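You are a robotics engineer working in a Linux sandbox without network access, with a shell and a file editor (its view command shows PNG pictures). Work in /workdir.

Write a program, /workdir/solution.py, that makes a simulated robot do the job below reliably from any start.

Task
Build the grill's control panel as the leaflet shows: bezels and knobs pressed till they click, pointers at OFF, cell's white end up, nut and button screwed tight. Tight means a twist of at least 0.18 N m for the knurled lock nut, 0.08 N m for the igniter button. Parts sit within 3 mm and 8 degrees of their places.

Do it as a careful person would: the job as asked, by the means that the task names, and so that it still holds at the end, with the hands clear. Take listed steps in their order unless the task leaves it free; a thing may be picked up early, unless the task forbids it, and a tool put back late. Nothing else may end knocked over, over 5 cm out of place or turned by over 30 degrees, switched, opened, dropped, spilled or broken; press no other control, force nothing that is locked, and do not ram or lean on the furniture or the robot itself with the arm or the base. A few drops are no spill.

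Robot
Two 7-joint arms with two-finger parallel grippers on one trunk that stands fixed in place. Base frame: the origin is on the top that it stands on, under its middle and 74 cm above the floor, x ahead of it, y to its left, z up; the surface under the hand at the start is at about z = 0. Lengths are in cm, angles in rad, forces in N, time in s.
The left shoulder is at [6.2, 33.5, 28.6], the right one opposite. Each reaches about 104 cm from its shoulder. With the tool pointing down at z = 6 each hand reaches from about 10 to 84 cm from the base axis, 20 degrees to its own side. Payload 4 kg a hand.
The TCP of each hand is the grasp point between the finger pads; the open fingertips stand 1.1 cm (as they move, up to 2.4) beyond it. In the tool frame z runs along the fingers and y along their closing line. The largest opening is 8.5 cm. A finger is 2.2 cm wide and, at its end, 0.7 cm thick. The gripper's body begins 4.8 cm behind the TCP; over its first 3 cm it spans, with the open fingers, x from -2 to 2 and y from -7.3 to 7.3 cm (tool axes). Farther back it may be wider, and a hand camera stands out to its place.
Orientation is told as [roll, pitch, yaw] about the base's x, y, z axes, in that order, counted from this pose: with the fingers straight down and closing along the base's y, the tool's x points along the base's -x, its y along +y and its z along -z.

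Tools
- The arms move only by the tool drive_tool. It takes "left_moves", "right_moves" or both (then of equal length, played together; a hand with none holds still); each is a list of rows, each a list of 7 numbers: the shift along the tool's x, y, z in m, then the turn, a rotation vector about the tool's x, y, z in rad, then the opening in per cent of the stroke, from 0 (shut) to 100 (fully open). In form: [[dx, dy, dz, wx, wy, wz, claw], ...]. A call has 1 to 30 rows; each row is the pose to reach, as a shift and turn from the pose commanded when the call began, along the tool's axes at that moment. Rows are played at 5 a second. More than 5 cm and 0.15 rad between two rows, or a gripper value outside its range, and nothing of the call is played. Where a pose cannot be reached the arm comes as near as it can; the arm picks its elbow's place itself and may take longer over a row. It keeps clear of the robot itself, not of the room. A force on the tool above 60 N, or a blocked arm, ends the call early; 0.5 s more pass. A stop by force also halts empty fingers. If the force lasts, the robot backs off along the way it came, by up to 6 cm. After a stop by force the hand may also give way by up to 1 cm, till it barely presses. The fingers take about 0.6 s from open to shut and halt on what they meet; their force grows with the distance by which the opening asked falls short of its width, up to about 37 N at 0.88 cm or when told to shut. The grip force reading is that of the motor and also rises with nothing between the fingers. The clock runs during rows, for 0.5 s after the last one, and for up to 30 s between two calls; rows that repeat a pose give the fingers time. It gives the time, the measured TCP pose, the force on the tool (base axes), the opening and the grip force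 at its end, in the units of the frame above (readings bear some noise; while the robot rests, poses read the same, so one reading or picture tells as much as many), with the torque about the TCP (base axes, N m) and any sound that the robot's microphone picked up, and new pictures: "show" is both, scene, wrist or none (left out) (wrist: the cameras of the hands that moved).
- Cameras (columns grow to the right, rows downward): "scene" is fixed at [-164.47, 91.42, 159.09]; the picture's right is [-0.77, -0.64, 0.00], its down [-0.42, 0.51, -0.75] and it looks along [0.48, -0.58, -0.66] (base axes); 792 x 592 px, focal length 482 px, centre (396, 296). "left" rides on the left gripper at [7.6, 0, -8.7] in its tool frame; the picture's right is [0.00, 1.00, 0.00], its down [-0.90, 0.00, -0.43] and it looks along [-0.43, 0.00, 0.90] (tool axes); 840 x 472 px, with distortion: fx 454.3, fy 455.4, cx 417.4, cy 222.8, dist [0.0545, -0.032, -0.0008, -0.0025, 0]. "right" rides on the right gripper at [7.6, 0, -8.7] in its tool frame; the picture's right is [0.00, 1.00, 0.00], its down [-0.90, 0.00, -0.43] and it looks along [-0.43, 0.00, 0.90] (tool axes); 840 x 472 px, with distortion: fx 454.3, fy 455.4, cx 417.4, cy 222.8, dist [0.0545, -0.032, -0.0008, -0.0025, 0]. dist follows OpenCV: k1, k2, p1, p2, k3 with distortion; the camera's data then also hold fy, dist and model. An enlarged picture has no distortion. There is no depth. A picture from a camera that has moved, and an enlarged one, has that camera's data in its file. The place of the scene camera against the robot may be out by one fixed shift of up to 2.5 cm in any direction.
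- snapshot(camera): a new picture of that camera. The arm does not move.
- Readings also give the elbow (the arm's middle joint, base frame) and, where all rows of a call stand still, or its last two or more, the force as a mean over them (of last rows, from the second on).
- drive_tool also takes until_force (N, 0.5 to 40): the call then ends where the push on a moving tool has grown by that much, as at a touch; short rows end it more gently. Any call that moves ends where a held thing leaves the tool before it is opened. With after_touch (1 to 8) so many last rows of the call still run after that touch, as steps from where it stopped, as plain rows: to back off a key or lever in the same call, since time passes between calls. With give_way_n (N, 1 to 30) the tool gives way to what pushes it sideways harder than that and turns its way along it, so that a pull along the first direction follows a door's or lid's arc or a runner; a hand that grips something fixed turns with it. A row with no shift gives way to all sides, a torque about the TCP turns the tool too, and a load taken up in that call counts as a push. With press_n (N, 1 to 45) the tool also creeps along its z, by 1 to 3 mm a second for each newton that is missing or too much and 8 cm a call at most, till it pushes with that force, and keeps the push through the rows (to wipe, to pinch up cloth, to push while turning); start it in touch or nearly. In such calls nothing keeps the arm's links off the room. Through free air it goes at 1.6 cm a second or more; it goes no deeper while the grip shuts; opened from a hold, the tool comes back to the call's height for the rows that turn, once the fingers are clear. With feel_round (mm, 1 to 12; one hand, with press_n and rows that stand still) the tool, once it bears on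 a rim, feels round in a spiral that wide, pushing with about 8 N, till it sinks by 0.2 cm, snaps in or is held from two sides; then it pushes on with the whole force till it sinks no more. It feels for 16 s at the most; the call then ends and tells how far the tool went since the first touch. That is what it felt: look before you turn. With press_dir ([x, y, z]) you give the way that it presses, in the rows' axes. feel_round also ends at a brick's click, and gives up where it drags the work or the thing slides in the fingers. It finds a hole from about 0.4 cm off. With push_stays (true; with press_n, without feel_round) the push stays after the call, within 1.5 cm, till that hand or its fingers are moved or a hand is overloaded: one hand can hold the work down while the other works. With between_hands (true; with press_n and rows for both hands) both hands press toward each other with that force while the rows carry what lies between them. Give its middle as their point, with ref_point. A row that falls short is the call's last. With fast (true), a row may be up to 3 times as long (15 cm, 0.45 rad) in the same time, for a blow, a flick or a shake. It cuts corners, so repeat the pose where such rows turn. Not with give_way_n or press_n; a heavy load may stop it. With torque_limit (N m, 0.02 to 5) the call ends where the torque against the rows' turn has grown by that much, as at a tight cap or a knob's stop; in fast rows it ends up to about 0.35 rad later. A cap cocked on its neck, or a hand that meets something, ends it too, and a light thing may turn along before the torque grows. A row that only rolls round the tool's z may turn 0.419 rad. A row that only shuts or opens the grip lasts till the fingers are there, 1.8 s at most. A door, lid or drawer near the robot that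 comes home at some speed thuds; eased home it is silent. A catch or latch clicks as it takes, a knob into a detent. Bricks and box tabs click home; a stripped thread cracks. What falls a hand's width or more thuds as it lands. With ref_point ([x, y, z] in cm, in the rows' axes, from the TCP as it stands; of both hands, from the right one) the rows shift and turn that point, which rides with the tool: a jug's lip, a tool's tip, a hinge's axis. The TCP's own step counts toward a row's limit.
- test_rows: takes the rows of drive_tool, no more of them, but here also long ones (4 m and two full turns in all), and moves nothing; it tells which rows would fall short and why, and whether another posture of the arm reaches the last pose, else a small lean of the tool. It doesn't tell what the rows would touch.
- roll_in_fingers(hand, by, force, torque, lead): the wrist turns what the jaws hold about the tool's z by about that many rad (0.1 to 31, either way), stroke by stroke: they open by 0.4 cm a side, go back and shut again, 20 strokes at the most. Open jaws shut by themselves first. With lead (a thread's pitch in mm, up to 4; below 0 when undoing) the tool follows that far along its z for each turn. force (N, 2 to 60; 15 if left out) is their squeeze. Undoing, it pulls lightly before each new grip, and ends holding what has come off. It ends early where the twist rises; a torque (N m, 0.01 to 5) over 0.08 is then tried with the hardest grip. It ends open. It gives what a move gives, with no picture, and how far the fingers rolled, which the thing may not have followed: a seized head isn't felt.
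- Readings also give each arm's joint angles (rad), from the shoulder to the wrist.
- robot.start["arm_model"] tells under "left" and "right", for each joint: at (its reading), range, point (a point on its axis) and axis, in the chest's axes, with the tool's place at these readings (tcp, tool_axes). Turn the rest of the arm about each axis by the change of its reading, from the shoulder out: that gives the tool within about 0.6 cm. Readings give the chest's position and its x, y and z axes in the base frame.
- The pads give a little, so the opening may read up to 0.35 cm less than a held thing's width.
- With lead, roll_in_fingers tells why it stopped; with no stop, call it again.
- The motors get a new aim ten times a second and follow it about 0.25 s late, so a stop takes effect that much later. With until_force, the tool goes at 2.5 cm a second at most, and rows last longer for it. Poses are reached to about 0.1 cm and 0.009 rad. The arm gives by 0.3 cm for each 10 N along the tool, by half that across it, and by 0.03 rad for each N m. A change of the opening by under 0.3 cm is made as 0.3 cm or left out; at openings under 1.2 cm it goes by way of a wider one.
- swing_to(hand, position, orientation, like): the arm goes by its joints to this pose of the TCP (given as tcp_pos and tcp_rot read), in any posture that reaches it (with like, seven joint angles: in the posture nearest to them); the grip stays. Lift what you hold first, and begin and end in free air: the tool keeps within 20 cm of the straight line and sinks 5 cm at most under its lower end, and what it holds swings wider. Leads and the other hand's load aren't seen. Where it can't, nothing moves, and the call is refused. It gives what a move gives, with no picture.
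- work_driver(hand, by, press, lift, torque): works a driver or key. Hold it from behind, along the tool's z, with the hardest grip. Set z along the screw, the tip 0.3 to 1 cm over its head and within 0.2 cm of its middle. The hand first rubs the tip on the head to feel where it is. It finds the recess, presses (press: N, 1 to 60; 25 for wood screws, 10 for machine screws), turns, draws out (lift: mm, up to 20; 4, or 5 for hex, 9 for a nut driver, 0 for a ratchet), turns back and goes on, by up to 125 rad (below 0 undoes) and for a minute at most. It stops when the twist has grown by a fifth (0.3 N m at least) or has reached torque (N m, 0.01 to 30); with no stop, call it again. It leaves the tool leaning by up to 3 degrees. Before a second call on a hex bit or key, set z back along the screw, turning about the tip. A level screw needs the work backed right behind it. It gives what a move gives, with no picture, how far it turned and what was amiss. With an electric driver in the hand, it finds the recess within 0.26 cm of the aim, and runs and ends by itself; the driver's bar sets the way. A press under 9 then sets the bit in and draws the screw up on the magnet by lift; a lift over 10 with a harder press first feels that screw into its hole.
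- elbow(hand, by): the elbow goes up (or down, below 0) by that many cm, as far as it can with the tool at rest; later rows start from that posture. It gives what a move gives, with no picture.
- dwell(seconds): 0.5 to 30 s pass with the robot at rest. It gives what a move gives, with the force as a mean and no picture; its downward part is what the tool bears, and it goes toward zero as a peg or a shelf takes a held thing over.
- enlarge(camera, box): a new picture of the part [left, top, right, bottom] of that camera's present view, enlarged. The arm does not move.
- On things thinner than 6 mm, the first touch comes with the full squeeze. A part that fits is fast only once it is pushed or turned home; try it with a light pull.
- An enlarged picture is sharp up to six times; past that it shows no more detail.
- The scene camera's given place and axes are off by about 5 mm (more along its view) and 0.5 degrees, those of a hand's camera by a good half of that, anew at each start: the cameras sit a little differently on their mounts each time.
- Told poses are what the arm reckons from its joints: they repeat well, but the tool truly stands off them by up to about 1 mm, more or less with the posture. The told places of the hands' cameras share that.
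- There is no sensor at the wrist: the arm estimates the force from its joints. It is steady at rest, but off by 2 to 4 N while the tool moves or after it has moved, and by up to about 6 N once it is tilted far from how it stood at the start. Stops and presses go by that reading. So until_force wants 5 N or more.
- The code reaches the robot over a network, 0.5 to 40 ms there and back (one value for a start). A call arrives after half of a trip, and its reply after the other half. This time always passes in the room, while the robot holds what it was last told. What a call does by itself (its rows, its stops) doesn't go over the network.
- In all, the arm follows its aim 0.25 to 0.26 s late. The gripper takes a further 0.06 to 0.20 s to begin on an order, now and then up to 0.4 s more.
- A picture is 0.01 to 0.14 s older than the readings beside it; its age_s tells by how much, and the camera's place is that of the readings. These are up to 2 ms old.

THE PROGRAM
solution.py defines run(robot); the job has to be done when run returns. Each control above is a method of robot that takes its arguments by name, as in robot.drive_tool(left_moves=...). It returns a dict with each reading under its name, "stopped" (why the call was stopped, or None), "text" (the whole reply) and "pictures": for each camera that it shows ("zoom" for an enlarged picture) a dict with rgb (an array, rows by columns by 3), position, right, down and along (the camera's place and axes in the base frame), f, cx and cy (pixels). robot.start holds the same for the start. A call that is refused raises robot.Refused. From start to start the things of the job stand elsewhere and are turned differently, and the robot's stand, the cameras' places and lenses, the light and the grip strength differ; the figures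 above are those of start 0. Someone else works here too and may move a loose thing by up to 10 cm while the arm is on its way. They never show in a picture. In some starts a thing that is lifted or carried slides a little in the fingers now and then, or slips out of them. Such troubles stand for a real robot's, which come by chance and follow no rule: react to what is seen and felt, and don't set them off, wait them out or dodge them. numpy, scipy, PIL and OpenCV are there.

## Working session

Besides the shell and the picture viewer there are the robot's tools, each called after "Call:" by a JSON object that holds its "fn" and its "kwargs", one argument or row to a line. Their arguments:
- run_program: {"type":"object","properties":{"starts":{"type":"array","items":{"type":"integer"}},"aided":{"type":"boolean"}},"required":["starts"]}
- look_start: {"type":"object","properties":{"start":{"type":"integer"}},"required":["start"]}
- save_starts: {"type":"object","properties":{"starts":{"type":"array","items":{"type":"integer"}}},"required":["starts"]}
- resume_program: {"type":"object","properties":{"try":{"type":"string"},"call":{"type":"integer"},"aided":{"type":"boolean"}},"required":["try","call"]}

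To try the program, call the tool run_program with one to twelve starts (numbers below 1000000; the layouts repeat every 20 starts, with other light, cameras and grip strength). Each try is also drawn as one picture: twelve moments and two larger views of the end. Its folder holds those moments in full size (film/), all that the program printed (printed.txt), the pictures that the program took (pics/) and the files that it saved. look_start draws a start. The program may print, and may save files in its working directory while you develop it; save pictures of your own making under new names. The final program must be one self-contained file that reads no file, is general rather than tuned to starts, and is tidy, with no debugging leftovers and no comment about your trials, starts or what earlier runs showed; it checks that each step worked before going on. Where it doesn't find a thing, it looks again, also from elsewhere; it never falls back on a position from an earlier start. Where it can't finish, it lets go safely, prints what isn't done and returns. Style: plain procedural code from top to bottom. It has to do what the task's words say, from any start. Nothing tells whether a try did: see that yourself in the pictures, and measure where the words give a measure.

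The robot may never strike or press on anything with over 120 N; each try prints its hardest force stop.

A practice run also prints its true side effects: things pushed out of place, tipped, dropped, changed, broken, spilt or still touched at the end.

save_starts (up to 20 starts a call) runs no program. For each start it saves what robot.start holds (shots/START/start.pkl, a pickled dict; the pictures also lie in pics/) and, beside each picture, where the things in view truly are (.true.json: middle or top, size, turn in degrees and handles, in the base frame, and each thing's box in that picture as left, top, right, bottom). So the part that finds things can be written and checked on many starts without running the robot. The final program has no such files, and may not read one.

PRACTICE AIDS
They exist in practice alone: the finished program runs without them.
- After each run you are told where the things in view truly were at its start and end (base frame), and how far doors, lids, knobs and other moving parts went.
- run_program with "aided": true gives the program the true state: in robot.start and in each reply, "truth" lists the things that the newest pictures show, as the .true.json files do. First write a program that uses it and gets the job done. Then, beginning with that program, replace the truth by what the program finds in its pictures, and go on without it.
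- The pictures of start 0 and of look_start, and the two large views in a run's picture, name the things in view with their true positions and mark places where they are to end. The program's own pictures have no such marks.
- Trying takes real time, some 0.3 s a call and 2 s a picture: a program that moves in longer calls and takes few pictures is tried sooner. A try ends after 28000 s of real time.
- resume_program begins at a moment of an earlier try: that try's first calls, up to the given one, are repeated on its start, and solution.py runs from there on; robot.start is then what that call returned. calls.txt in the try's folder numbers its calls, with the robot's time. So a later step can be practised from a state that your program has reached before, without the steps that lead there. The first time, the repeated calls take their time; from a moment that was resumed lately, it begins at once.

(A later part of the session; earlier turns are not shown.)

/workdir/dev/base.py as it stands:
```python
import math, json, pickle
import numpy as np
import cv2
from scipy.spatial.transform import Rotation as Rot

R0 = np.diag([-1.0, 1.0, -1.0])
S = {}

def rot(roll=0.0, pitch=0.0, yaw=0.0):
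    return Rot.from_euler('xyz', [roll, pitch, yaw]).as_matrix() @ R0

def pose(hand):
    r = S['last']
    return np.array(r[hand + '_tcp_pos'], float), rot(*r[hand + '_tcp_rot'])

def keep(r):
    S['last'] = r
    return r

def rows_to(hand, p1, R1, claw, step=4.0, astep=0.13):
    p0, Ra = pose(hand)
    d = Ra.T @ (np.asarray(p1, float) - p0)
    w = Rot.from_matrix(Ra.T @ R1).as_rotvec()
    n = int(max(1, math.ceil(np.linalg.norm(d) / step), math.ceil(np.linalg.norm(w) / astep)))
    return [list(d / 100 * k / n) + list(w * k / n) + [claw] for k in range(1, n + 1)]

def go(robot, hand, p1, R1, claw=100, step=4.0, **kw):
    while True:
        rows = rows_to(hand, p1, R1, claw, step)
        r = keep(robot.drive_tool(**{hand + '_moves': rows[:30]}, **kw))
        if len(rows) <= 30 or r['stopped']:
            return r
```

Call:
{"fn": "run_program", "kwargs": {
  "starts": [0],
  "aided": true
}}

```text
start 0: the program ran to its end; ended at 8 s after 7 calls; force stops 0; side effects: none; picture: runs/003_start0/film.png
truly, at the start (base frame, cm): control panel middle [44.8, 14.2, 1.7], turned -91.0 degrees; gas valve middle [34.7, 51.9, 3.2], turned 19.0 degrees; gas valve middle [50.4, 48.1, 3.2], turned -5.0 degrees; gas valve middle [18.3, 10.2, 3.2], turned -55.0 degrees; igniter module middle [45.6, 60.6, 3.7], turned -57.0 degrees; igniter cell middle [32.1, 46.3, 2.5], turned -71.0 degrees; knob bezel middle [12.5, -13.5, 0.7], turned 109.0 degrees; control knob middle [13.0, -26.5, 1.6], turned -4.0 degrees; knob bezel middle [33.2, -17.0, 0.7], turned -22.0 degrees; control knob middle [23.3, -31.9, 1.6], turned -48.0 degrees; knob bezel middle [47.4, -16.0, 0.7], turned 174.0 degrees; control knob middle [37.1, -25.6, 1.6],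 turned 62.0 degrees; knob bezel middle [65.5, -10.8, 0.7], turned 107.0 degrees; control knob middle [54.6, -24.3, 1.6], turned 93.0 degrees; knurled lock nut middle [61.3, 47.4, 0.5], turned 168.0 degrees; igniter button middle [58.4, 53.8, 1.3], turned 147.0 degrees
truly, at the end (base frame, cm): control panel middle [44.8, 14.2, 1.7], turned -91.0 degrees; gas valve middle [34.7, 51.9, 3.2], turned 19.0 degrees; gas valve middle [50.4, 48.1, 3.2], turned -5.0 degrees; gas valve middle [18.3, 10.2, 3.2], turned -55.0 degrees; gas valve middle [18.8, 22.6, 3.2], turned -151.0 degrees; igniter module middle [45.6, 60.6, 3.7], turned -57.0 degrees; igniter cell middle [32.1, 46.3, 2.5], turned -71.0 degrees; knob bezel middle [12.5, -13.5, 0.7], turned 109.0 degrees; control knob middle [13.0, -26.5, 1.6], turned -4.0 degrees; knob bezel middle [33.2, -17.0, 0.7], turned -22.0 degrees; control knob middle [23.3, -31.9, 1.6], turned -48.0 degrees; knob bezel middle [47.4, -16.0, 0.7], turned 174.0 degrees; control knob middle [37.1, -25.6, 1.6], turned 62.0 degrees; knob bezel middle [65.5, -10.8, 0.7], turned 107.0 degrees; control knob middle [54.6, -24.3, 1.6], turned 93.0 degrees; knurled lock nut middle [61.3, 47.4, 0.5], turned 168.0 degrees
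, 0.44, -0.004]
right_wrist_force: [-2.2, -0.7, -3.1]
right_wrist_torque: [0.14, -0.17, -0.11]
right_opening: 8.51
right_grip_force: 0.0
right_joint angles: [0.702, 0.557, -0.187, 1.066, -0.237, 1.813, 2.241]
right_elbow: [23.3, -19.09, 64.39]
right joints allow a turn about the tool's z of: [5.76, -0.873]
chest position: [-0.01, -0.02, 28.55]
chest axes: [[1.0, 0.0, 0.0], [0.0, 1.0, 0.0], [0.0, 0.0, 1.0]]
[{"name": "control panel", "centre": [44.8, 14.2, 1.7], "size": [48.0, 11.0, 3.3], "yaw": -91.0, "tilt": 0, "foot_top_z": [0.0, 3.3]}, {"name": "gas valve", "centre": [34.7, 51.9, 3.2], "size": [2.2, 5.1, 6.4], "yaw": 19.0, "tilt": 0, "foot_top_z": [0.0, 6.4]}, {"name": "gas valve", "centre": [50.4, 48.1, 3.2], "size": [2.2, 5.1, 6.4], "yaw": -5.0, "tilt": 0, "foot_top_z": [0.0, 6.4]}, {"name": "gas valve", "centre": [18.3, 10.2, 3.2], "size": [2.2, 5.1, 6.4], "yaw": -55.0, "tilt": 0, "foot_top_z": [0.0, 6.4]}, {"name": "gas valve", "centre": [18.8, 22.6, 3.2], "size": [2.2, 5.1, 6.4], "yaw": -151.0, "tilt": 0, "foot_top_z": [0.0, 6.4]}, {"name": "igniter module", "centre": [45.6, 60.6, 3.7], "size": [4.0, 2.8, 7.4], "yaw": -57.0, "tilt": 0, "foot_top_z": [0.0, 7.4]}, {"name": "igniter cell", "centre": [32.1, 46.3, 2.5], "size": [1.4, 1.4, 5.0], "yaw": -71.0, "tilt": 0, "foot_top_z": [0.0, 5.0]}, {"name": "knob bezel", "centre": [12.5, -13.5, 0.7], "size": [5.8, 5.5, 1.3], "yaw": 109.0, "tilt": 0, "foot_top_z": [0.0, 1.3]}, {"name": "control knob", "centre": [13.0, -26.5, 1.6], "size": [4.5, 4.5, 3.2], "yaw": -4.0, "tilt": 0, "foot_top_z": [0.0, 3.2]}, {"name": "knob bezel", "centre": [33.2, -17.0, 0.7], "size": [5.8, 5.5, 1.3], "yaw": -22.0, "tilt": 0, "foot_top_z": [0.0, 1.3]}, {"name": "control knob", "centre": [23.3, -31.9, 1.6], "size": [4.5, 4.5, 3.2], "yaw": -48.0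, "tilt": 0, "foot_top_z": [0.0, 3.2]}, {"name": "knob bezel", "centre": [47.4, -16.0, 0.7], "size": [5.8, 5.5, 1.3], "yaw": 174.0, "tilt": 0, "foot_top_z": [0.0, 1.3]}, {"name": "control knob", "centre": [37.1, -25.6, 1.6], "size": [4.5, 4.5, 3.2], "yaw": 62.0, "tilt": 0, "foot_top_z": [0.0, 3.2]}, {"name": "knob bezel", "centre": [65.5, -10.8, 0.7], "size": [5.8, 5.5, 1.3], "yaw": 107.0, "tilt": 0, "foot_top_z": [0.0, 1.3]}, {"name": "control knob", "centre": [54.6, -24.3, 1.6], "size": [4.5, 4.5, 3.2], "yaw": 93.0, "tilt": 0, "foot_top_z": [0.0, 3.2]}, {"name": "knurled lock nut", "centre": [61.3, 47.4, 0.5], "size": [3.4, 3.2, 1.0], "yaw": 168.0, "tilt": 0, "foot_top_z": [0.0, 1.0]}]
```

```bash
cd /workdir/runs/003_start0; ls . pics film; cat calls.txt; tail -n +2 printed.txt | head -22 | cut -c1-1200
```

```text
.:
calls.txt
film
film.png
pics
printed.txt
solution.py

film:
00_0s.png
01_0s.png
02_0s.png
03_6s.png
04_6s.png
05_6s.png
06_6s.png
07_6s.png
08_6s.png
09_8s.png
10_8s.png
11_8s.png

pics:
000_left.json
000_left.png
000_right.json
000_right.png
000_scene.json
000_scene.png
001_left.json
001_left.png
002_zoom.json
002_zoom.png
003_zoom.json
003_zoom.png
004_zoom.json
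004_zoom.png
005_zoom.json
005_zoom.png
006_left.json
006_left.png
008_right.json
008_right.png
1 3.1 s drive_tool
2 3.2 s enlarge
3 3.2 s enlarge
4 3.3 s enlarge
5 3.3 s enlarge
6 6.3 s drive_tool
7 7.6 s drive_tool
clock: 3.1
left_tcp_pos: [39.94, 13.94, 34.98]
left_tcp_rot: [0.0, -0.499, 0.002]
left_wrist_force: [-1.3, -2.5, 0.5]
left_wrist_torque: [0.38, 0.09, 0.21]
left_opening: 8.51
left_grip_force: 0.1
left_joint angles: [1.986, 0.784, 2.225, 1.943, -0.756, 1.239, -2.817]
left_elbow: [-4.7, 4.89, 58.11]
right_tcp_pos: [37.46, -3.48, 33.84]
right_tcp_rot: [0.0, 0.0, 0.0]
right_wrist_force: [0.1, 0.2, 0.0]
right_wrist_torque: [0.0, 0.01, 0.0]
right_opening: 8.51
right_grip_force: 0.0
right_joint angles: [0.675, 0.293, -0.105, 1.41, 0.031, 1.44, 2.36]
right_elbow: [15.8, -25.89, 68.91]
left joints allow a turn about the tool's z of: [6.283, -0.698]
chest position: [-0.01, -0.02, 28.55]
chest axes: [[1.0, 0.0, 0.0], [0.0, 1.0, 0.0], [0.0, 0.0, 1.0]]
{'stopped': None, 'clock': 3.1, 'left_tcp_pos': [39.94, 13.94, 34.98], 'left_tcp_rot': [0.0, -0.499, 0.002], 'left_wrist_force': [-1.3, -2.5, 0.5], 'left_wrist_torque': [0.38, 0.09, 0.21], 'left_opening': 8.51, 'left_grip_force': 0.1, 'left_joint angles': [1.986, 0.784, 2.225, 1.943, -0.756, 1.239, -2.817], 'left_elbow': [-4.7, 4.89, 58.11], 'right_tcp_pos': [37.46, -3.48, 33.84], 'right_tcp_rot': [0.0, 0.0, 0.0], 'right_wrist_force': [0.1, 0.2, 0.0], 'right_wrist_torque': [0.0, 0.01, 0.0], 'right_opening': 8.51, 'right_grip_force': 0.0, 'right_joint angles': [0.675, 0.293, -0.105, 1.41, 0.031, 1.44, 2.36], 'right_elbow': [15.8, -25.89, 68.91], "left joints allow a turn about the tool's z of": [6.283, -0.698], 'chest position': [-0.01, -0.02, 28.55], 'chest axes': [[1.0, 0.0, 0.0], [0.0, 1.0, 0.0], [0.0, 0.0, 1.0]]}
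clock: 6.3
```

```bash
cd /workdir/runs/003_start0; python3 -c "
from PIL import Image
for n in ['001_left','002_zoom','003_zoom','004_zoom','005_zoom']:
    im=Image.open(f'pics/{n}.png'); print(im.size); im.rotate(180).save(f'/tmp/{n}.png')
"; cat pics/002_zoom.json
```

```text
(840, 472)
(840, 475)
(840, 475)
(840, 475)
(840, 475)
{"position": [29.09, 13.93, 38.95], "right": [-0.001, 1.0, -0.0029], "down": [0.5868, 0.0029, 0.8097], "along": [0.8097, -0.0009, -0.5868], "f": 1361.6, "cx": 822.9, "cy": 658.2, "age_s": 0.032}
```

View /tmp/001_left.png

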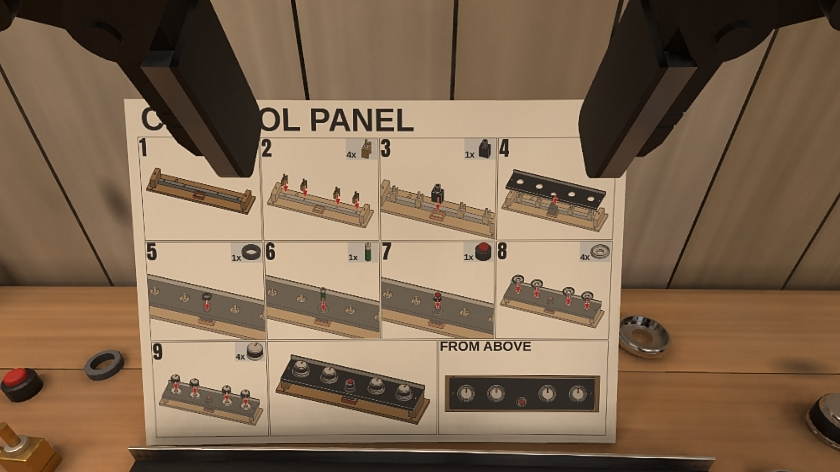

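View /workdir/runs/003_start0/pics/008_right.png

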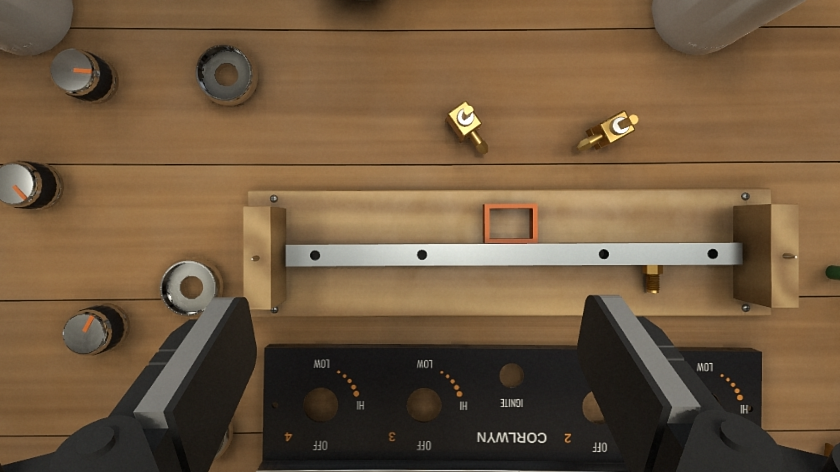

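View /workdir/runs/003_start0/pics/006_left.png

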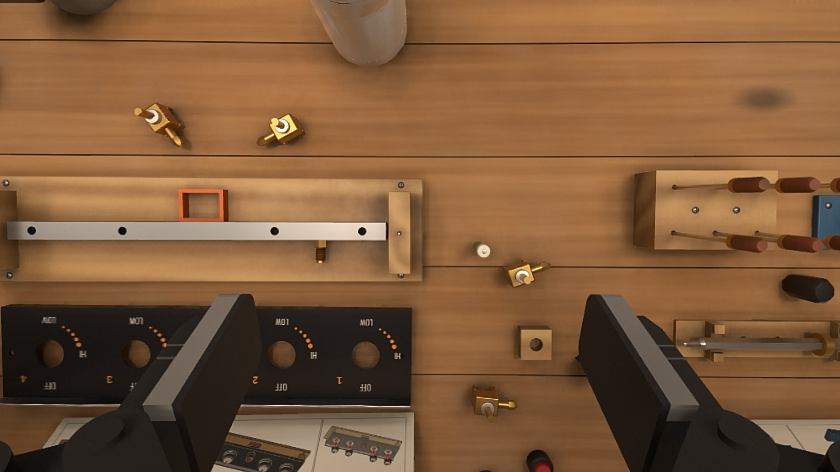

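```bash
cd /workdir; cat dev/base.py > solution.py; cat >> solution.py <<'E'

def run(robot):
    keep(robot.start)
    r = go(robot, 'left', [40, 14, 35], rot(0, -0.5, 0), show='wrist')
    # leaflet cells (in the rotated picture)
    cells = [(138,137,262,240),(260,137,380,240),(378,137,498,240),(496,137,616,240),(143,240,266,340),(264,240,382,340),(380,240,497,340),(495,240,612,340),(148,340,270,440),(268,340,440,440),(438,340,610,440)]
    for l,t,rr,b in cells:
        robot.enlarge(camera='left', box=[840-rr,472-b,840-l,472-t])
E
```

```text
(no output)
```

Call:
{"fn": "run_program", "kwargs": {
  "starts": [0]
}}

```text
start 0: the program ran to its end; ended at 4 s after 12 calls; force stops 0; side effects: none; picture: runs/004_start0/film.png
truly, at the start (base frame, cm): control panel middle [44.8, 14.2, 1.7], turned -91.0 degrees; gas valve middle [34.7, 51.9, 3.2], turned 19.0 degrees; gas valve middle [50.4, 48.1, 3.2], turned -5.0 degrees; gas valve middle [18.3, 10.2, 3.2], turned -55.0 degrees; igniter module middle [45.6, 60.6, 3.7], turned -57.0 degrees; igniter cell middle [32.1, 46.3, 2.5], turned -71.0 degrees; knob bezel middle [12.5, -13.5, 0.7], turned 109.0 degrees; control knob middle [13.0, -26.5, 1.6], turned -4.0 degrees; knob bezel middle [33.2, -17.0, 0.7], turned -22.0 degrees; control knob middle [23.3, -31.9, 1.6], turned -48.0 degrees; knob bezel middle [47.4, -16.0, 0.7], turned 174.0 degrees; control knob middle [37.1, -25.6, 1.6], turned 62.0 degrees; knob bezel middle [65.5, -10.8, 0.7], turned 107.0 degrees; control knob middle [54.6, -24.3, 1.6], turned 93.0 degrees; knurled lock nut middle [61.3, 47.4, 0.5], turned 168.0 degrees; igniter button middle [58.4, 53.8, 1.3], turned 147.0 degrees
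truly, at the end (base frame, cm): control panel middle [44.8, 14.2, 1.7], turned -91.0 degrees; gas valve middle [34.7, 51.9, 3.2], turned 19.0 degrees; gas valve middle [50.4, 48.1, 3.2], turned -5.0 degrees; gas valve middle [18.3, 10.2, 3.2], turned -55.0 degrees; igniter module middle [45.6, 60.6, 3.7], turned -57.0 degrees; igniter cell middle [32.1, 46.3, 2.5], turned -71.0 degrees; knob bezel middle [12.5, -13.5, 0.7], turned 109.0 degrees; control knob middle [13.0, -26.5, 1.6], turned -4.0 degrees; knob bezel middle [33.2, -17.0, 0.7], turned -22.0 degrees; control knob middle [23.3, -31.9, 1.6], turned -48.0 degrees; knob bezel middle [47.4, -16.0, 0.7], turned 174.0 degrees; control knob middle [37.1, -25.6, 1.6], turned 62.0 degrees; knob bezel middle [65.5, -10.8, 0.7], turned 107.0 degrees; control knob middle [54.6, -24.3, 1.6], turned 93.0 degrees; knurled lock nut middle [61.3, 47.4, 0.5], turned 168.0 degrees; igniter button middle [58.4, 53.8, 1.3], turned 147.0 degrees
```

```bash
cd /workdir/runs/004_start0; ls pics; python3 -c "
from PIL import Image
import glob
fs=sorted(glob.glob('pics/*zoom.png'))
ims=[Image.open(f).rotate(180) for f in fs]
print([i.size for i in ims])
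def sheet(l,name,cols):
    w=700
    l=[i.resize((w,int(i.size[1]*w/i.size[0]))) for i in l]
    h=max(i.size[1] for i in l)
    S=Image.new('RGB',(w*cols,h*((len(l)+cols-1)//cols)))
    for k,i in enumerate(l): S.paste(i,((k%cols)*w,(k//cols)*h))
    S.save(name)
sheet(ims[:4],'/tmp/a.png',2); sheet(ims[4:8],'/tmp/b.png',2); sheet(ims[8:],'/tmp/c.png',2)
"
```

```text
000_left.json
000_left.png
000_right.json
000_right.png
000_scene.json
000_scene.png
001_left.json
001_left.png
002_zoom.json
002_zoom.png
003_zoom.json
003_zoom.png
004_zoom.json
004_zoom.png
005_zoom.json
005_zoom.png
006_zoom.json
006_zoom.png
007_zoom.json
007_zoom.png
008_zoom.json
008_zoom.png
009_zoom.json
009_zoom.png
010_zoom.json
010_zoom.png
011_zoom.json
011_zoom.png
012_zoom.json
012_zoom.png
[(840, 475), (840, 475), (840, 475), (840, 475), (840, 475), (840, 475), (840, 475), (840, 475), (840, 475), (840, 475), (840, 475)]
```

View /tmp/a.png

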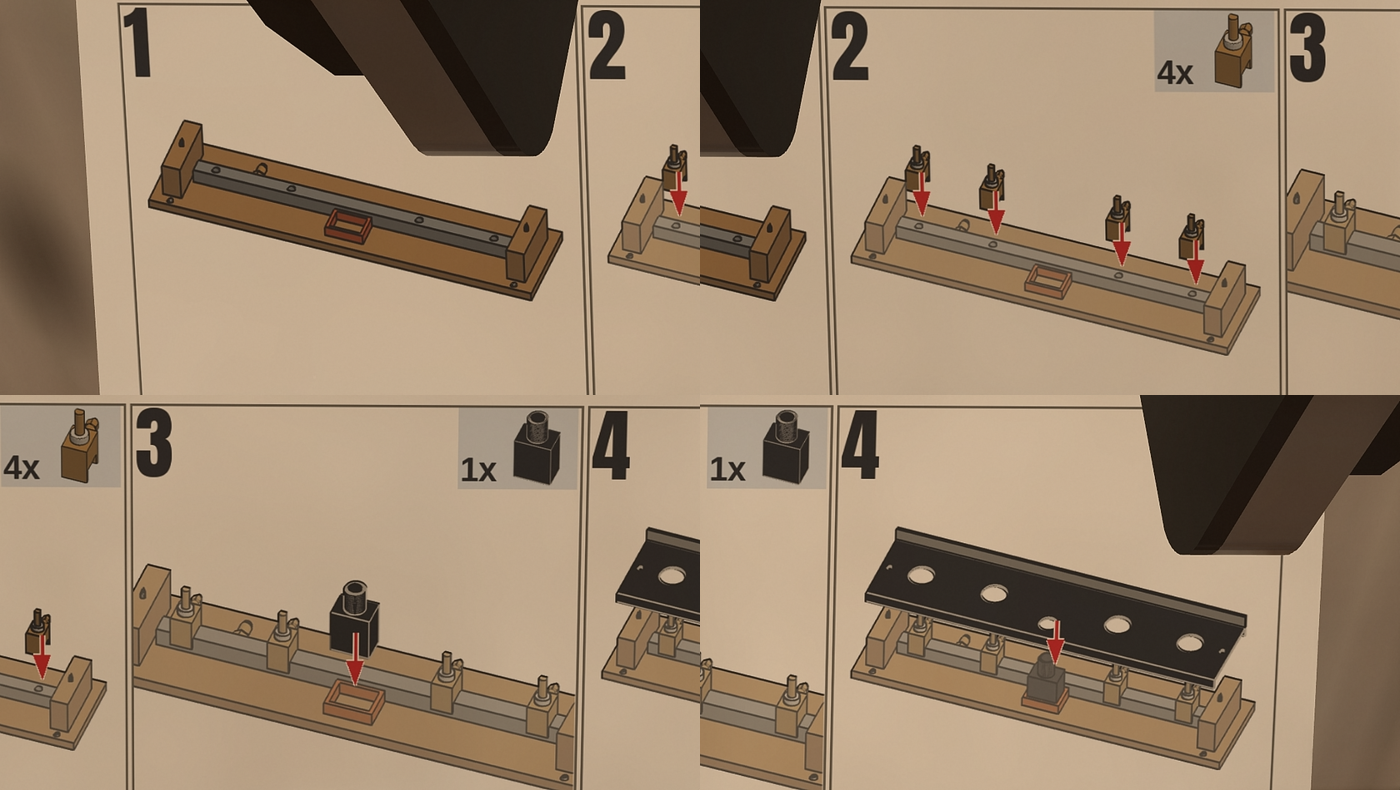

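View /tmp/b.png

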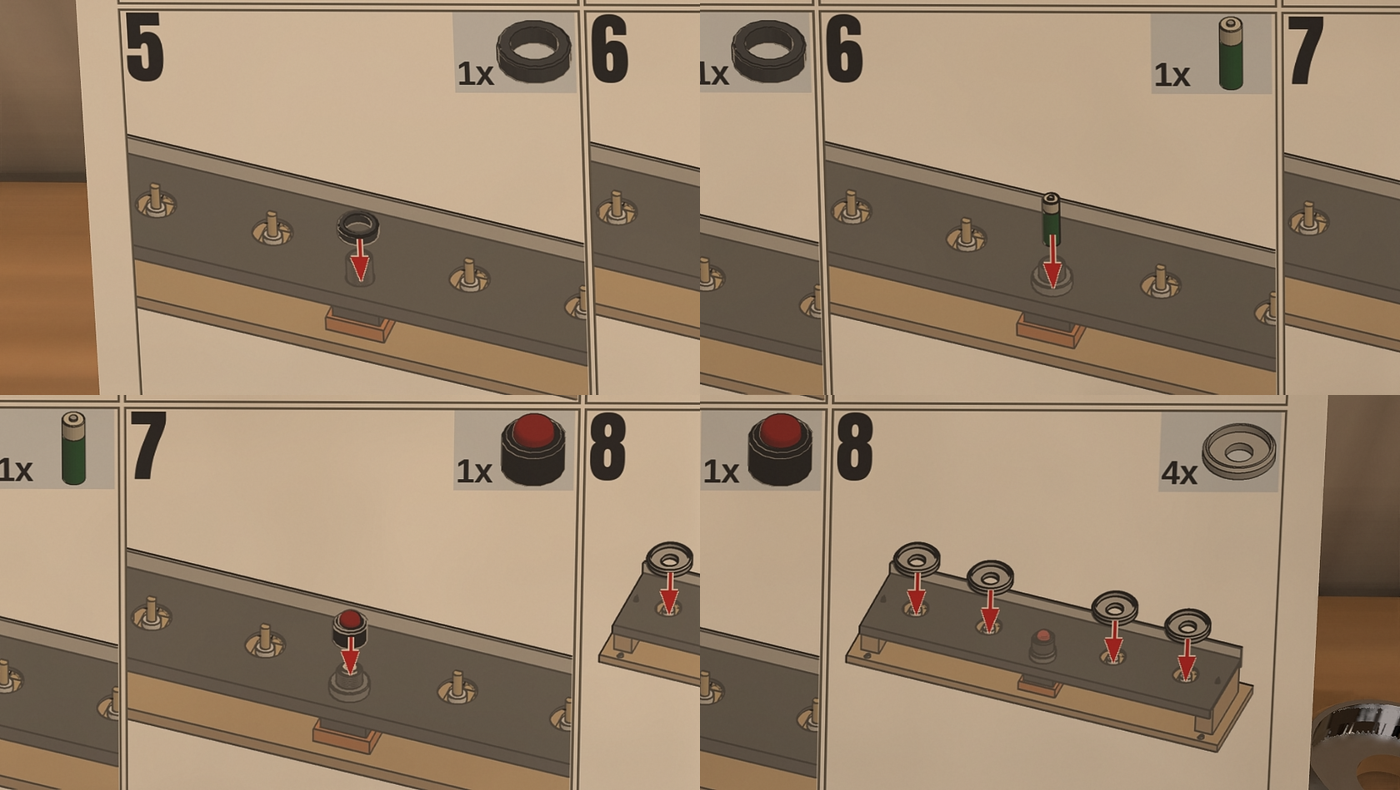

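View /tmp/c.png

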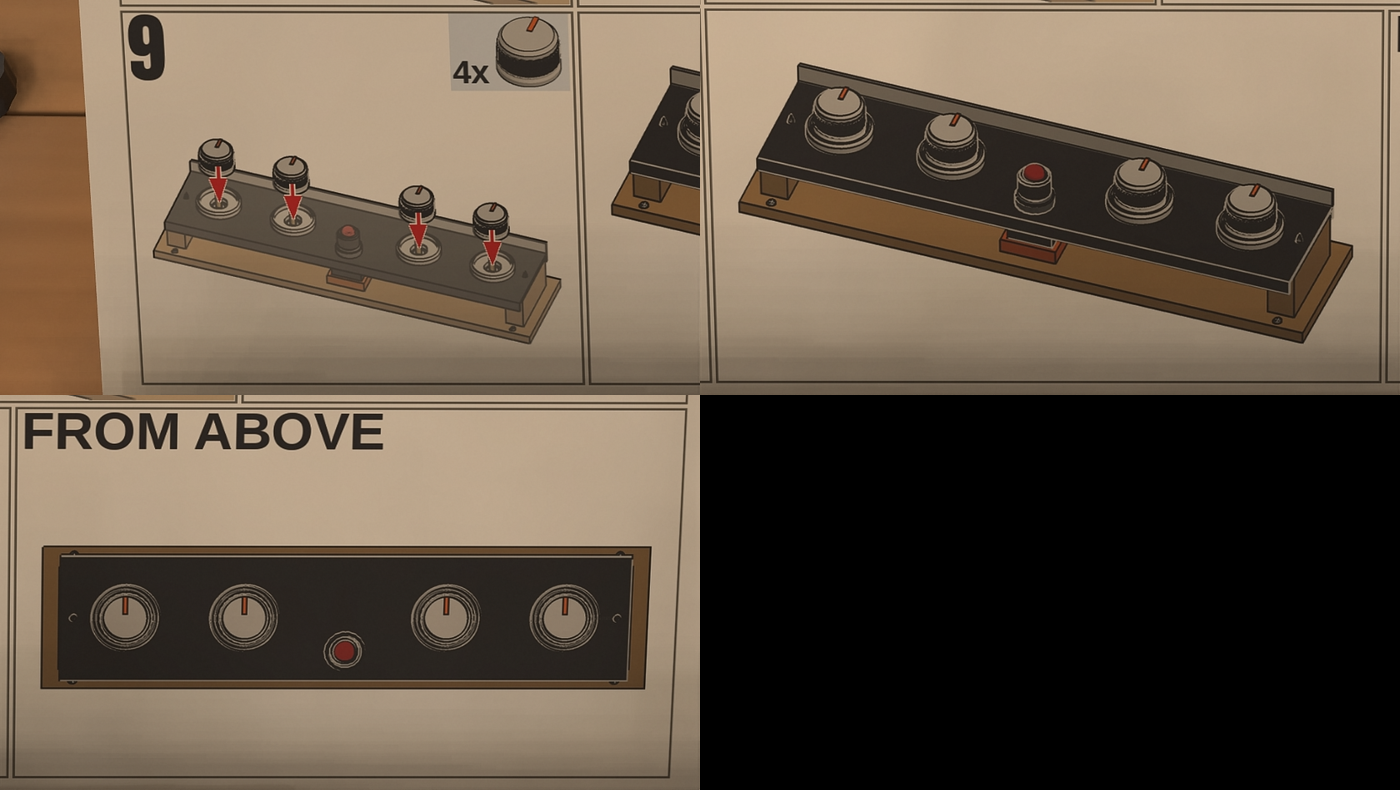

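```bash
cd /workdir; cat >> dev/base.py <<'E'

CAM_P = np.array([7.6, 0, -8.7])
CAM_A = np.array([-0.4308, 0, 0.9024])

def proj(pic, P):
    d = np.asarray(P, float) - pic['position']
    z = d @ pic['along']
    return np.array([pic['cx'] + pic['f'] * (d @ pic['right']) / z, pic['cy'] + pic['f'] * (d @ pic['down']) / z]), z

def view(robot, hand, P, dist, pitch, yaw, size, claw=100):
    R = rot(0, pitch, yaw)
    p = np.asarray(P, float) - R @ (CAM_A * dist + CAM_P)
    p0, _ = pose(hand)
    if np.linalg.norm(p[:2] - p0[:2]) > 3:
        z = max(20, p[2])
        go(robot, hand, [p0[0], p0[1], max(z, p0[2])], pose(hand)[1], claw)
        go(robot, hand, [p[0], p[1], z], R, claw)
    go(robot, hand, p, R, claw)
    w = 454 * size / dist / 2
    print(hand, np.round(p, 1), S['last'][hand + '_tcp_pos'], S['last']['stopped'])
    return robot.enlarge(camera=hand, box=[417 - w * 1.77, 223 - w, 417 + w * 1.77, 223 + w])
E
cat dev/base.py > solution.py; cat >> solution.py <<'E'

def run(robot):
    keep(robot.start)
    d = math.radians
    V = [34.7, 51.9, 3.2]
    view(robot, 'left', V, 25, 0.445, d(19), 8)
    view(robot, 'left', V, 30, -0.6, d(19), 8)
    view(robot, 'left', V, 30, -0.6, d(109), 8)
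    M = [45.6, 60.6, 3.7]
    view(robot, 'left', M, 25, 0.445, d(33), 8)
    view(robot, 'left', M, 30, -0.6, d(33), 9)
    C = [32.1, 46.3, 2.5]
    view(robot, 'left', C, 30, -0.6, d(33), 8)
    view(robot, 'left', [61.3, 47.4, 0.5], 22, 0, d(20), 5)
    view(robot, 'left', [58.4, 53.8, 1.3], 22, -0.3, d(20), 5)
    go(robot, 'left', [45, 50, 30], rot())
    view(robot, 'right', [47.4, -16.0, 0.7], 22, 0.445, 0, 7)
    view(robot, 'right', [47.4, -16.0, 0.7], 32, -0.7, 0, 7)
    view(robot, 'right', [54.6, -24.3, 1.6], 22, 0.445, 0, 7)
    view(robot, 'right', [54.6, -24.3, 1.6], 32, -0.7, 0, 7)
    view(robot, 'right', [44.8, -9.8, 1.6], 32, -0.7, d(80), 10)
    view(robot, 'right', [31, -9, 4], 32, -0.5, d(60), 12)
    view(robot, 'right', [30, 14, 2], 28, 0, d(30), 10)
    view(robot, 'right', [30, 14, 2], 38, 0.445, d(0), 31)
E
cat > dev/sheet.py <<'E'
import sys
from PIL import Image, ImageDraw
def sheet(fs,name,cols=2,w=700,rot=180,crop=None):
    l=[]
    for f in fs:
        i=Image.open(f).convert('RGB')
        if crop: i=i.crop(crop)
        i=i.rotate(rot); i=i.resize((w,int(i.size[1]*w/i.size[0])),Image.LANCZOS)
        ImageDraw.Draw(i).text((3,3),'/'.join(f.split('/')[-3:]).replace('pics/','').replace('.png',''),fill=(255,255,0))
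        l.append(i)
    h=max(i.size[1] for i in l)
    S=Image.new('RGB',(w*cols,h*((len(l)+cols-1)//cols)))
    for k,i in enumerate(l): S.paste(i,((k%cols)*w,(k//cols)*h))
    S.save(name)
if __name__=='__main__':
    import argparse
    a=argparse.ArgumentParser(); a.add_argument('out'); a.add_argument('fs',nargs='+'); a.add_argument('-c',type=int,default=2); a.add_argument('-w',type=int,default=700); a.add_argument('-r',type=int,default=180); a.add_argument('--crop',default=None)
    x=a.parse_args(); sheet(x.fs,x.out,x.c,x.w,x.r,tuple(map(int,x.crop.split(','))) if x.crop else None)
E
```

```text
(no output)
```

Call:
{"fn": "run_program", "kwargs": {
  "starts": [0]
}}

```text
start 0: the program ran to its end; ended at 67 s after 65 calls; force stops 0; side effects: none; picture: runs/005_start0/film.png
truly, at the start (base frame, cm): control panel middle [44.8, 14.2, 1.7], turned -91.0 degrees; gas valve middle [34.7, 51.9, 3.2], turned 19.0 degrees; gas valve middle [50.4, 48.1, 3.2], turned -5.0 degrees; gas valve middle [18.3, 10.2, 3.2], turned -55.0 degrees; igniter module middle [45.6, 60.6, 3.7], turned -57.0 degrees; igniter cell middle [32.1, 46.3, 2.5], turned -71.0 degrees; knob bezel middle [12.5, -13.5, 0.7], turned 109.0 degrees; control knob middle [13.0, -26.5, 1.6], turned -4.0 degrees; knob bezel middle [33.2, -17.0, 0.7], turned -22.0 degrees; control knob middle [23.3, -31.9, 1.6], turned -48.0 degrees; knob bezel middle [47.4, -16.0, 0.7], turned 174.0 degrees; control knob middle [37.1, -25.6, 1.6], turned 62.0 degrees; knob bezel middle [65.5, -10.8, 0.7], turned 107.0 degrees; control knob middle [54.6, -24.3, 1.6], turned 93.0 degrees; knurled lock nut middle [61.3, 47.4, 0.5], turned 168.0 degrees; igniter button middle [58.4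, 53.8, 1.3], turned 147.0 degrees
truly, at the end (base frame, cm): control panel middle [44.8, 14.2, 1.7], turned -91.0 degrees; gas valve middle [34.7, 51.9, 3.2], turned 19.0 degrees; gas valve middle [50.4, 48.1, 3.2], turned -5.0 degrees; gas valve middle [18.3, 10.2, 3.2], turned -55.0 degrees; gas valve middle [18.8, 22.6, 3.2], turned -151.0 degrees; igniter module middle [45.6, 60.6, 3.7], turned -57.0 degrees; igniter cell middle [32.1, 46.3, 2.5], turned -71.0 degrees; knob bezel middle [12.5, -13.5, 0.7], turned 109.0 degrees; control knob middle [13.0, -26.5, 1.6], turned -4.0 degrees; knob bezel middle [33.2, -17.0, 0.7], turned -22.0 degrees; control knob middle [23.3, -31.9, 1.6], turned -48.0 degrees; knob bezel middle [47.4, -16.0, 0.7], turned 174.0 degrees; knob bezel middle [65.5, -10.8, 0.7], turned 107.0 degrees; control knob middle [54.6, -24.3, 1.6], turned 93.0 degrees; knurled lock nut middle [61.3, 47.4, 0.5], turned 168.0 degrees; igniter button middle [58.4, 53.8, 1.3], turned 147.0 degrees
left [37.6 52.9 17.1] [37.62, 52.85, 17.08] None
left [20.7 47.1 15.4] [24.53, 48.39, 20.01] None
left [39.5 37.9 15.4] [33.09, 42.41, 19.99] None
left [48.2 62.3 17.6] [44.33, 56.9, 20.07] None
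left [33.2 52.6 15.9] [33.35, 52.69, 19.81] None
left [19.7 38.3 14.7] [32.87, 52.19, 20.15] None
left [59.5 46.8 11.7] [59.56, 46.77, 11.65] None
left [53.6 52.1 11.4] [53.65, 52.19, 11.36] None
right [ 50.5 -16.   11.6] [50.44, -15.98, 11.6] None
right [ 29.7 -16.   12.1] [30.44, -16.05, 19.67] None
right [ 57.7 -24.3  12.5] [56.23, -24.46, 14.17] stopped in row 2 (right hand): the arm was blocked (forearm on something outside); the commanded pose is now the measured one
right [ 36.9 -24.3  13. ] [38.29, -24.3, 19.94] None
right [ 41.7 -27.3  13. ] [38.49, -24.4, 19.99] None
right [ 23.4 -22.1  18.7] [38.15, -24.23, 20.1] None
right [26.1 11.8 18.6] [26.1, 11.67, 18.58] None
right [33.1 14.  28.9] [26.68, 12.01, 28.86] None
```

```bash
cd /workdir/runs/005_start0; f=($(ls pics/*zoom.png)); python3 ../../dev/sheet.py /tmp/a.png ${f[@]:0:8} -w 640; python3 ../../dev/sheet.py /tmp/b.png ${f[@]:8:8} -w 640
```

```text
(no output)
```

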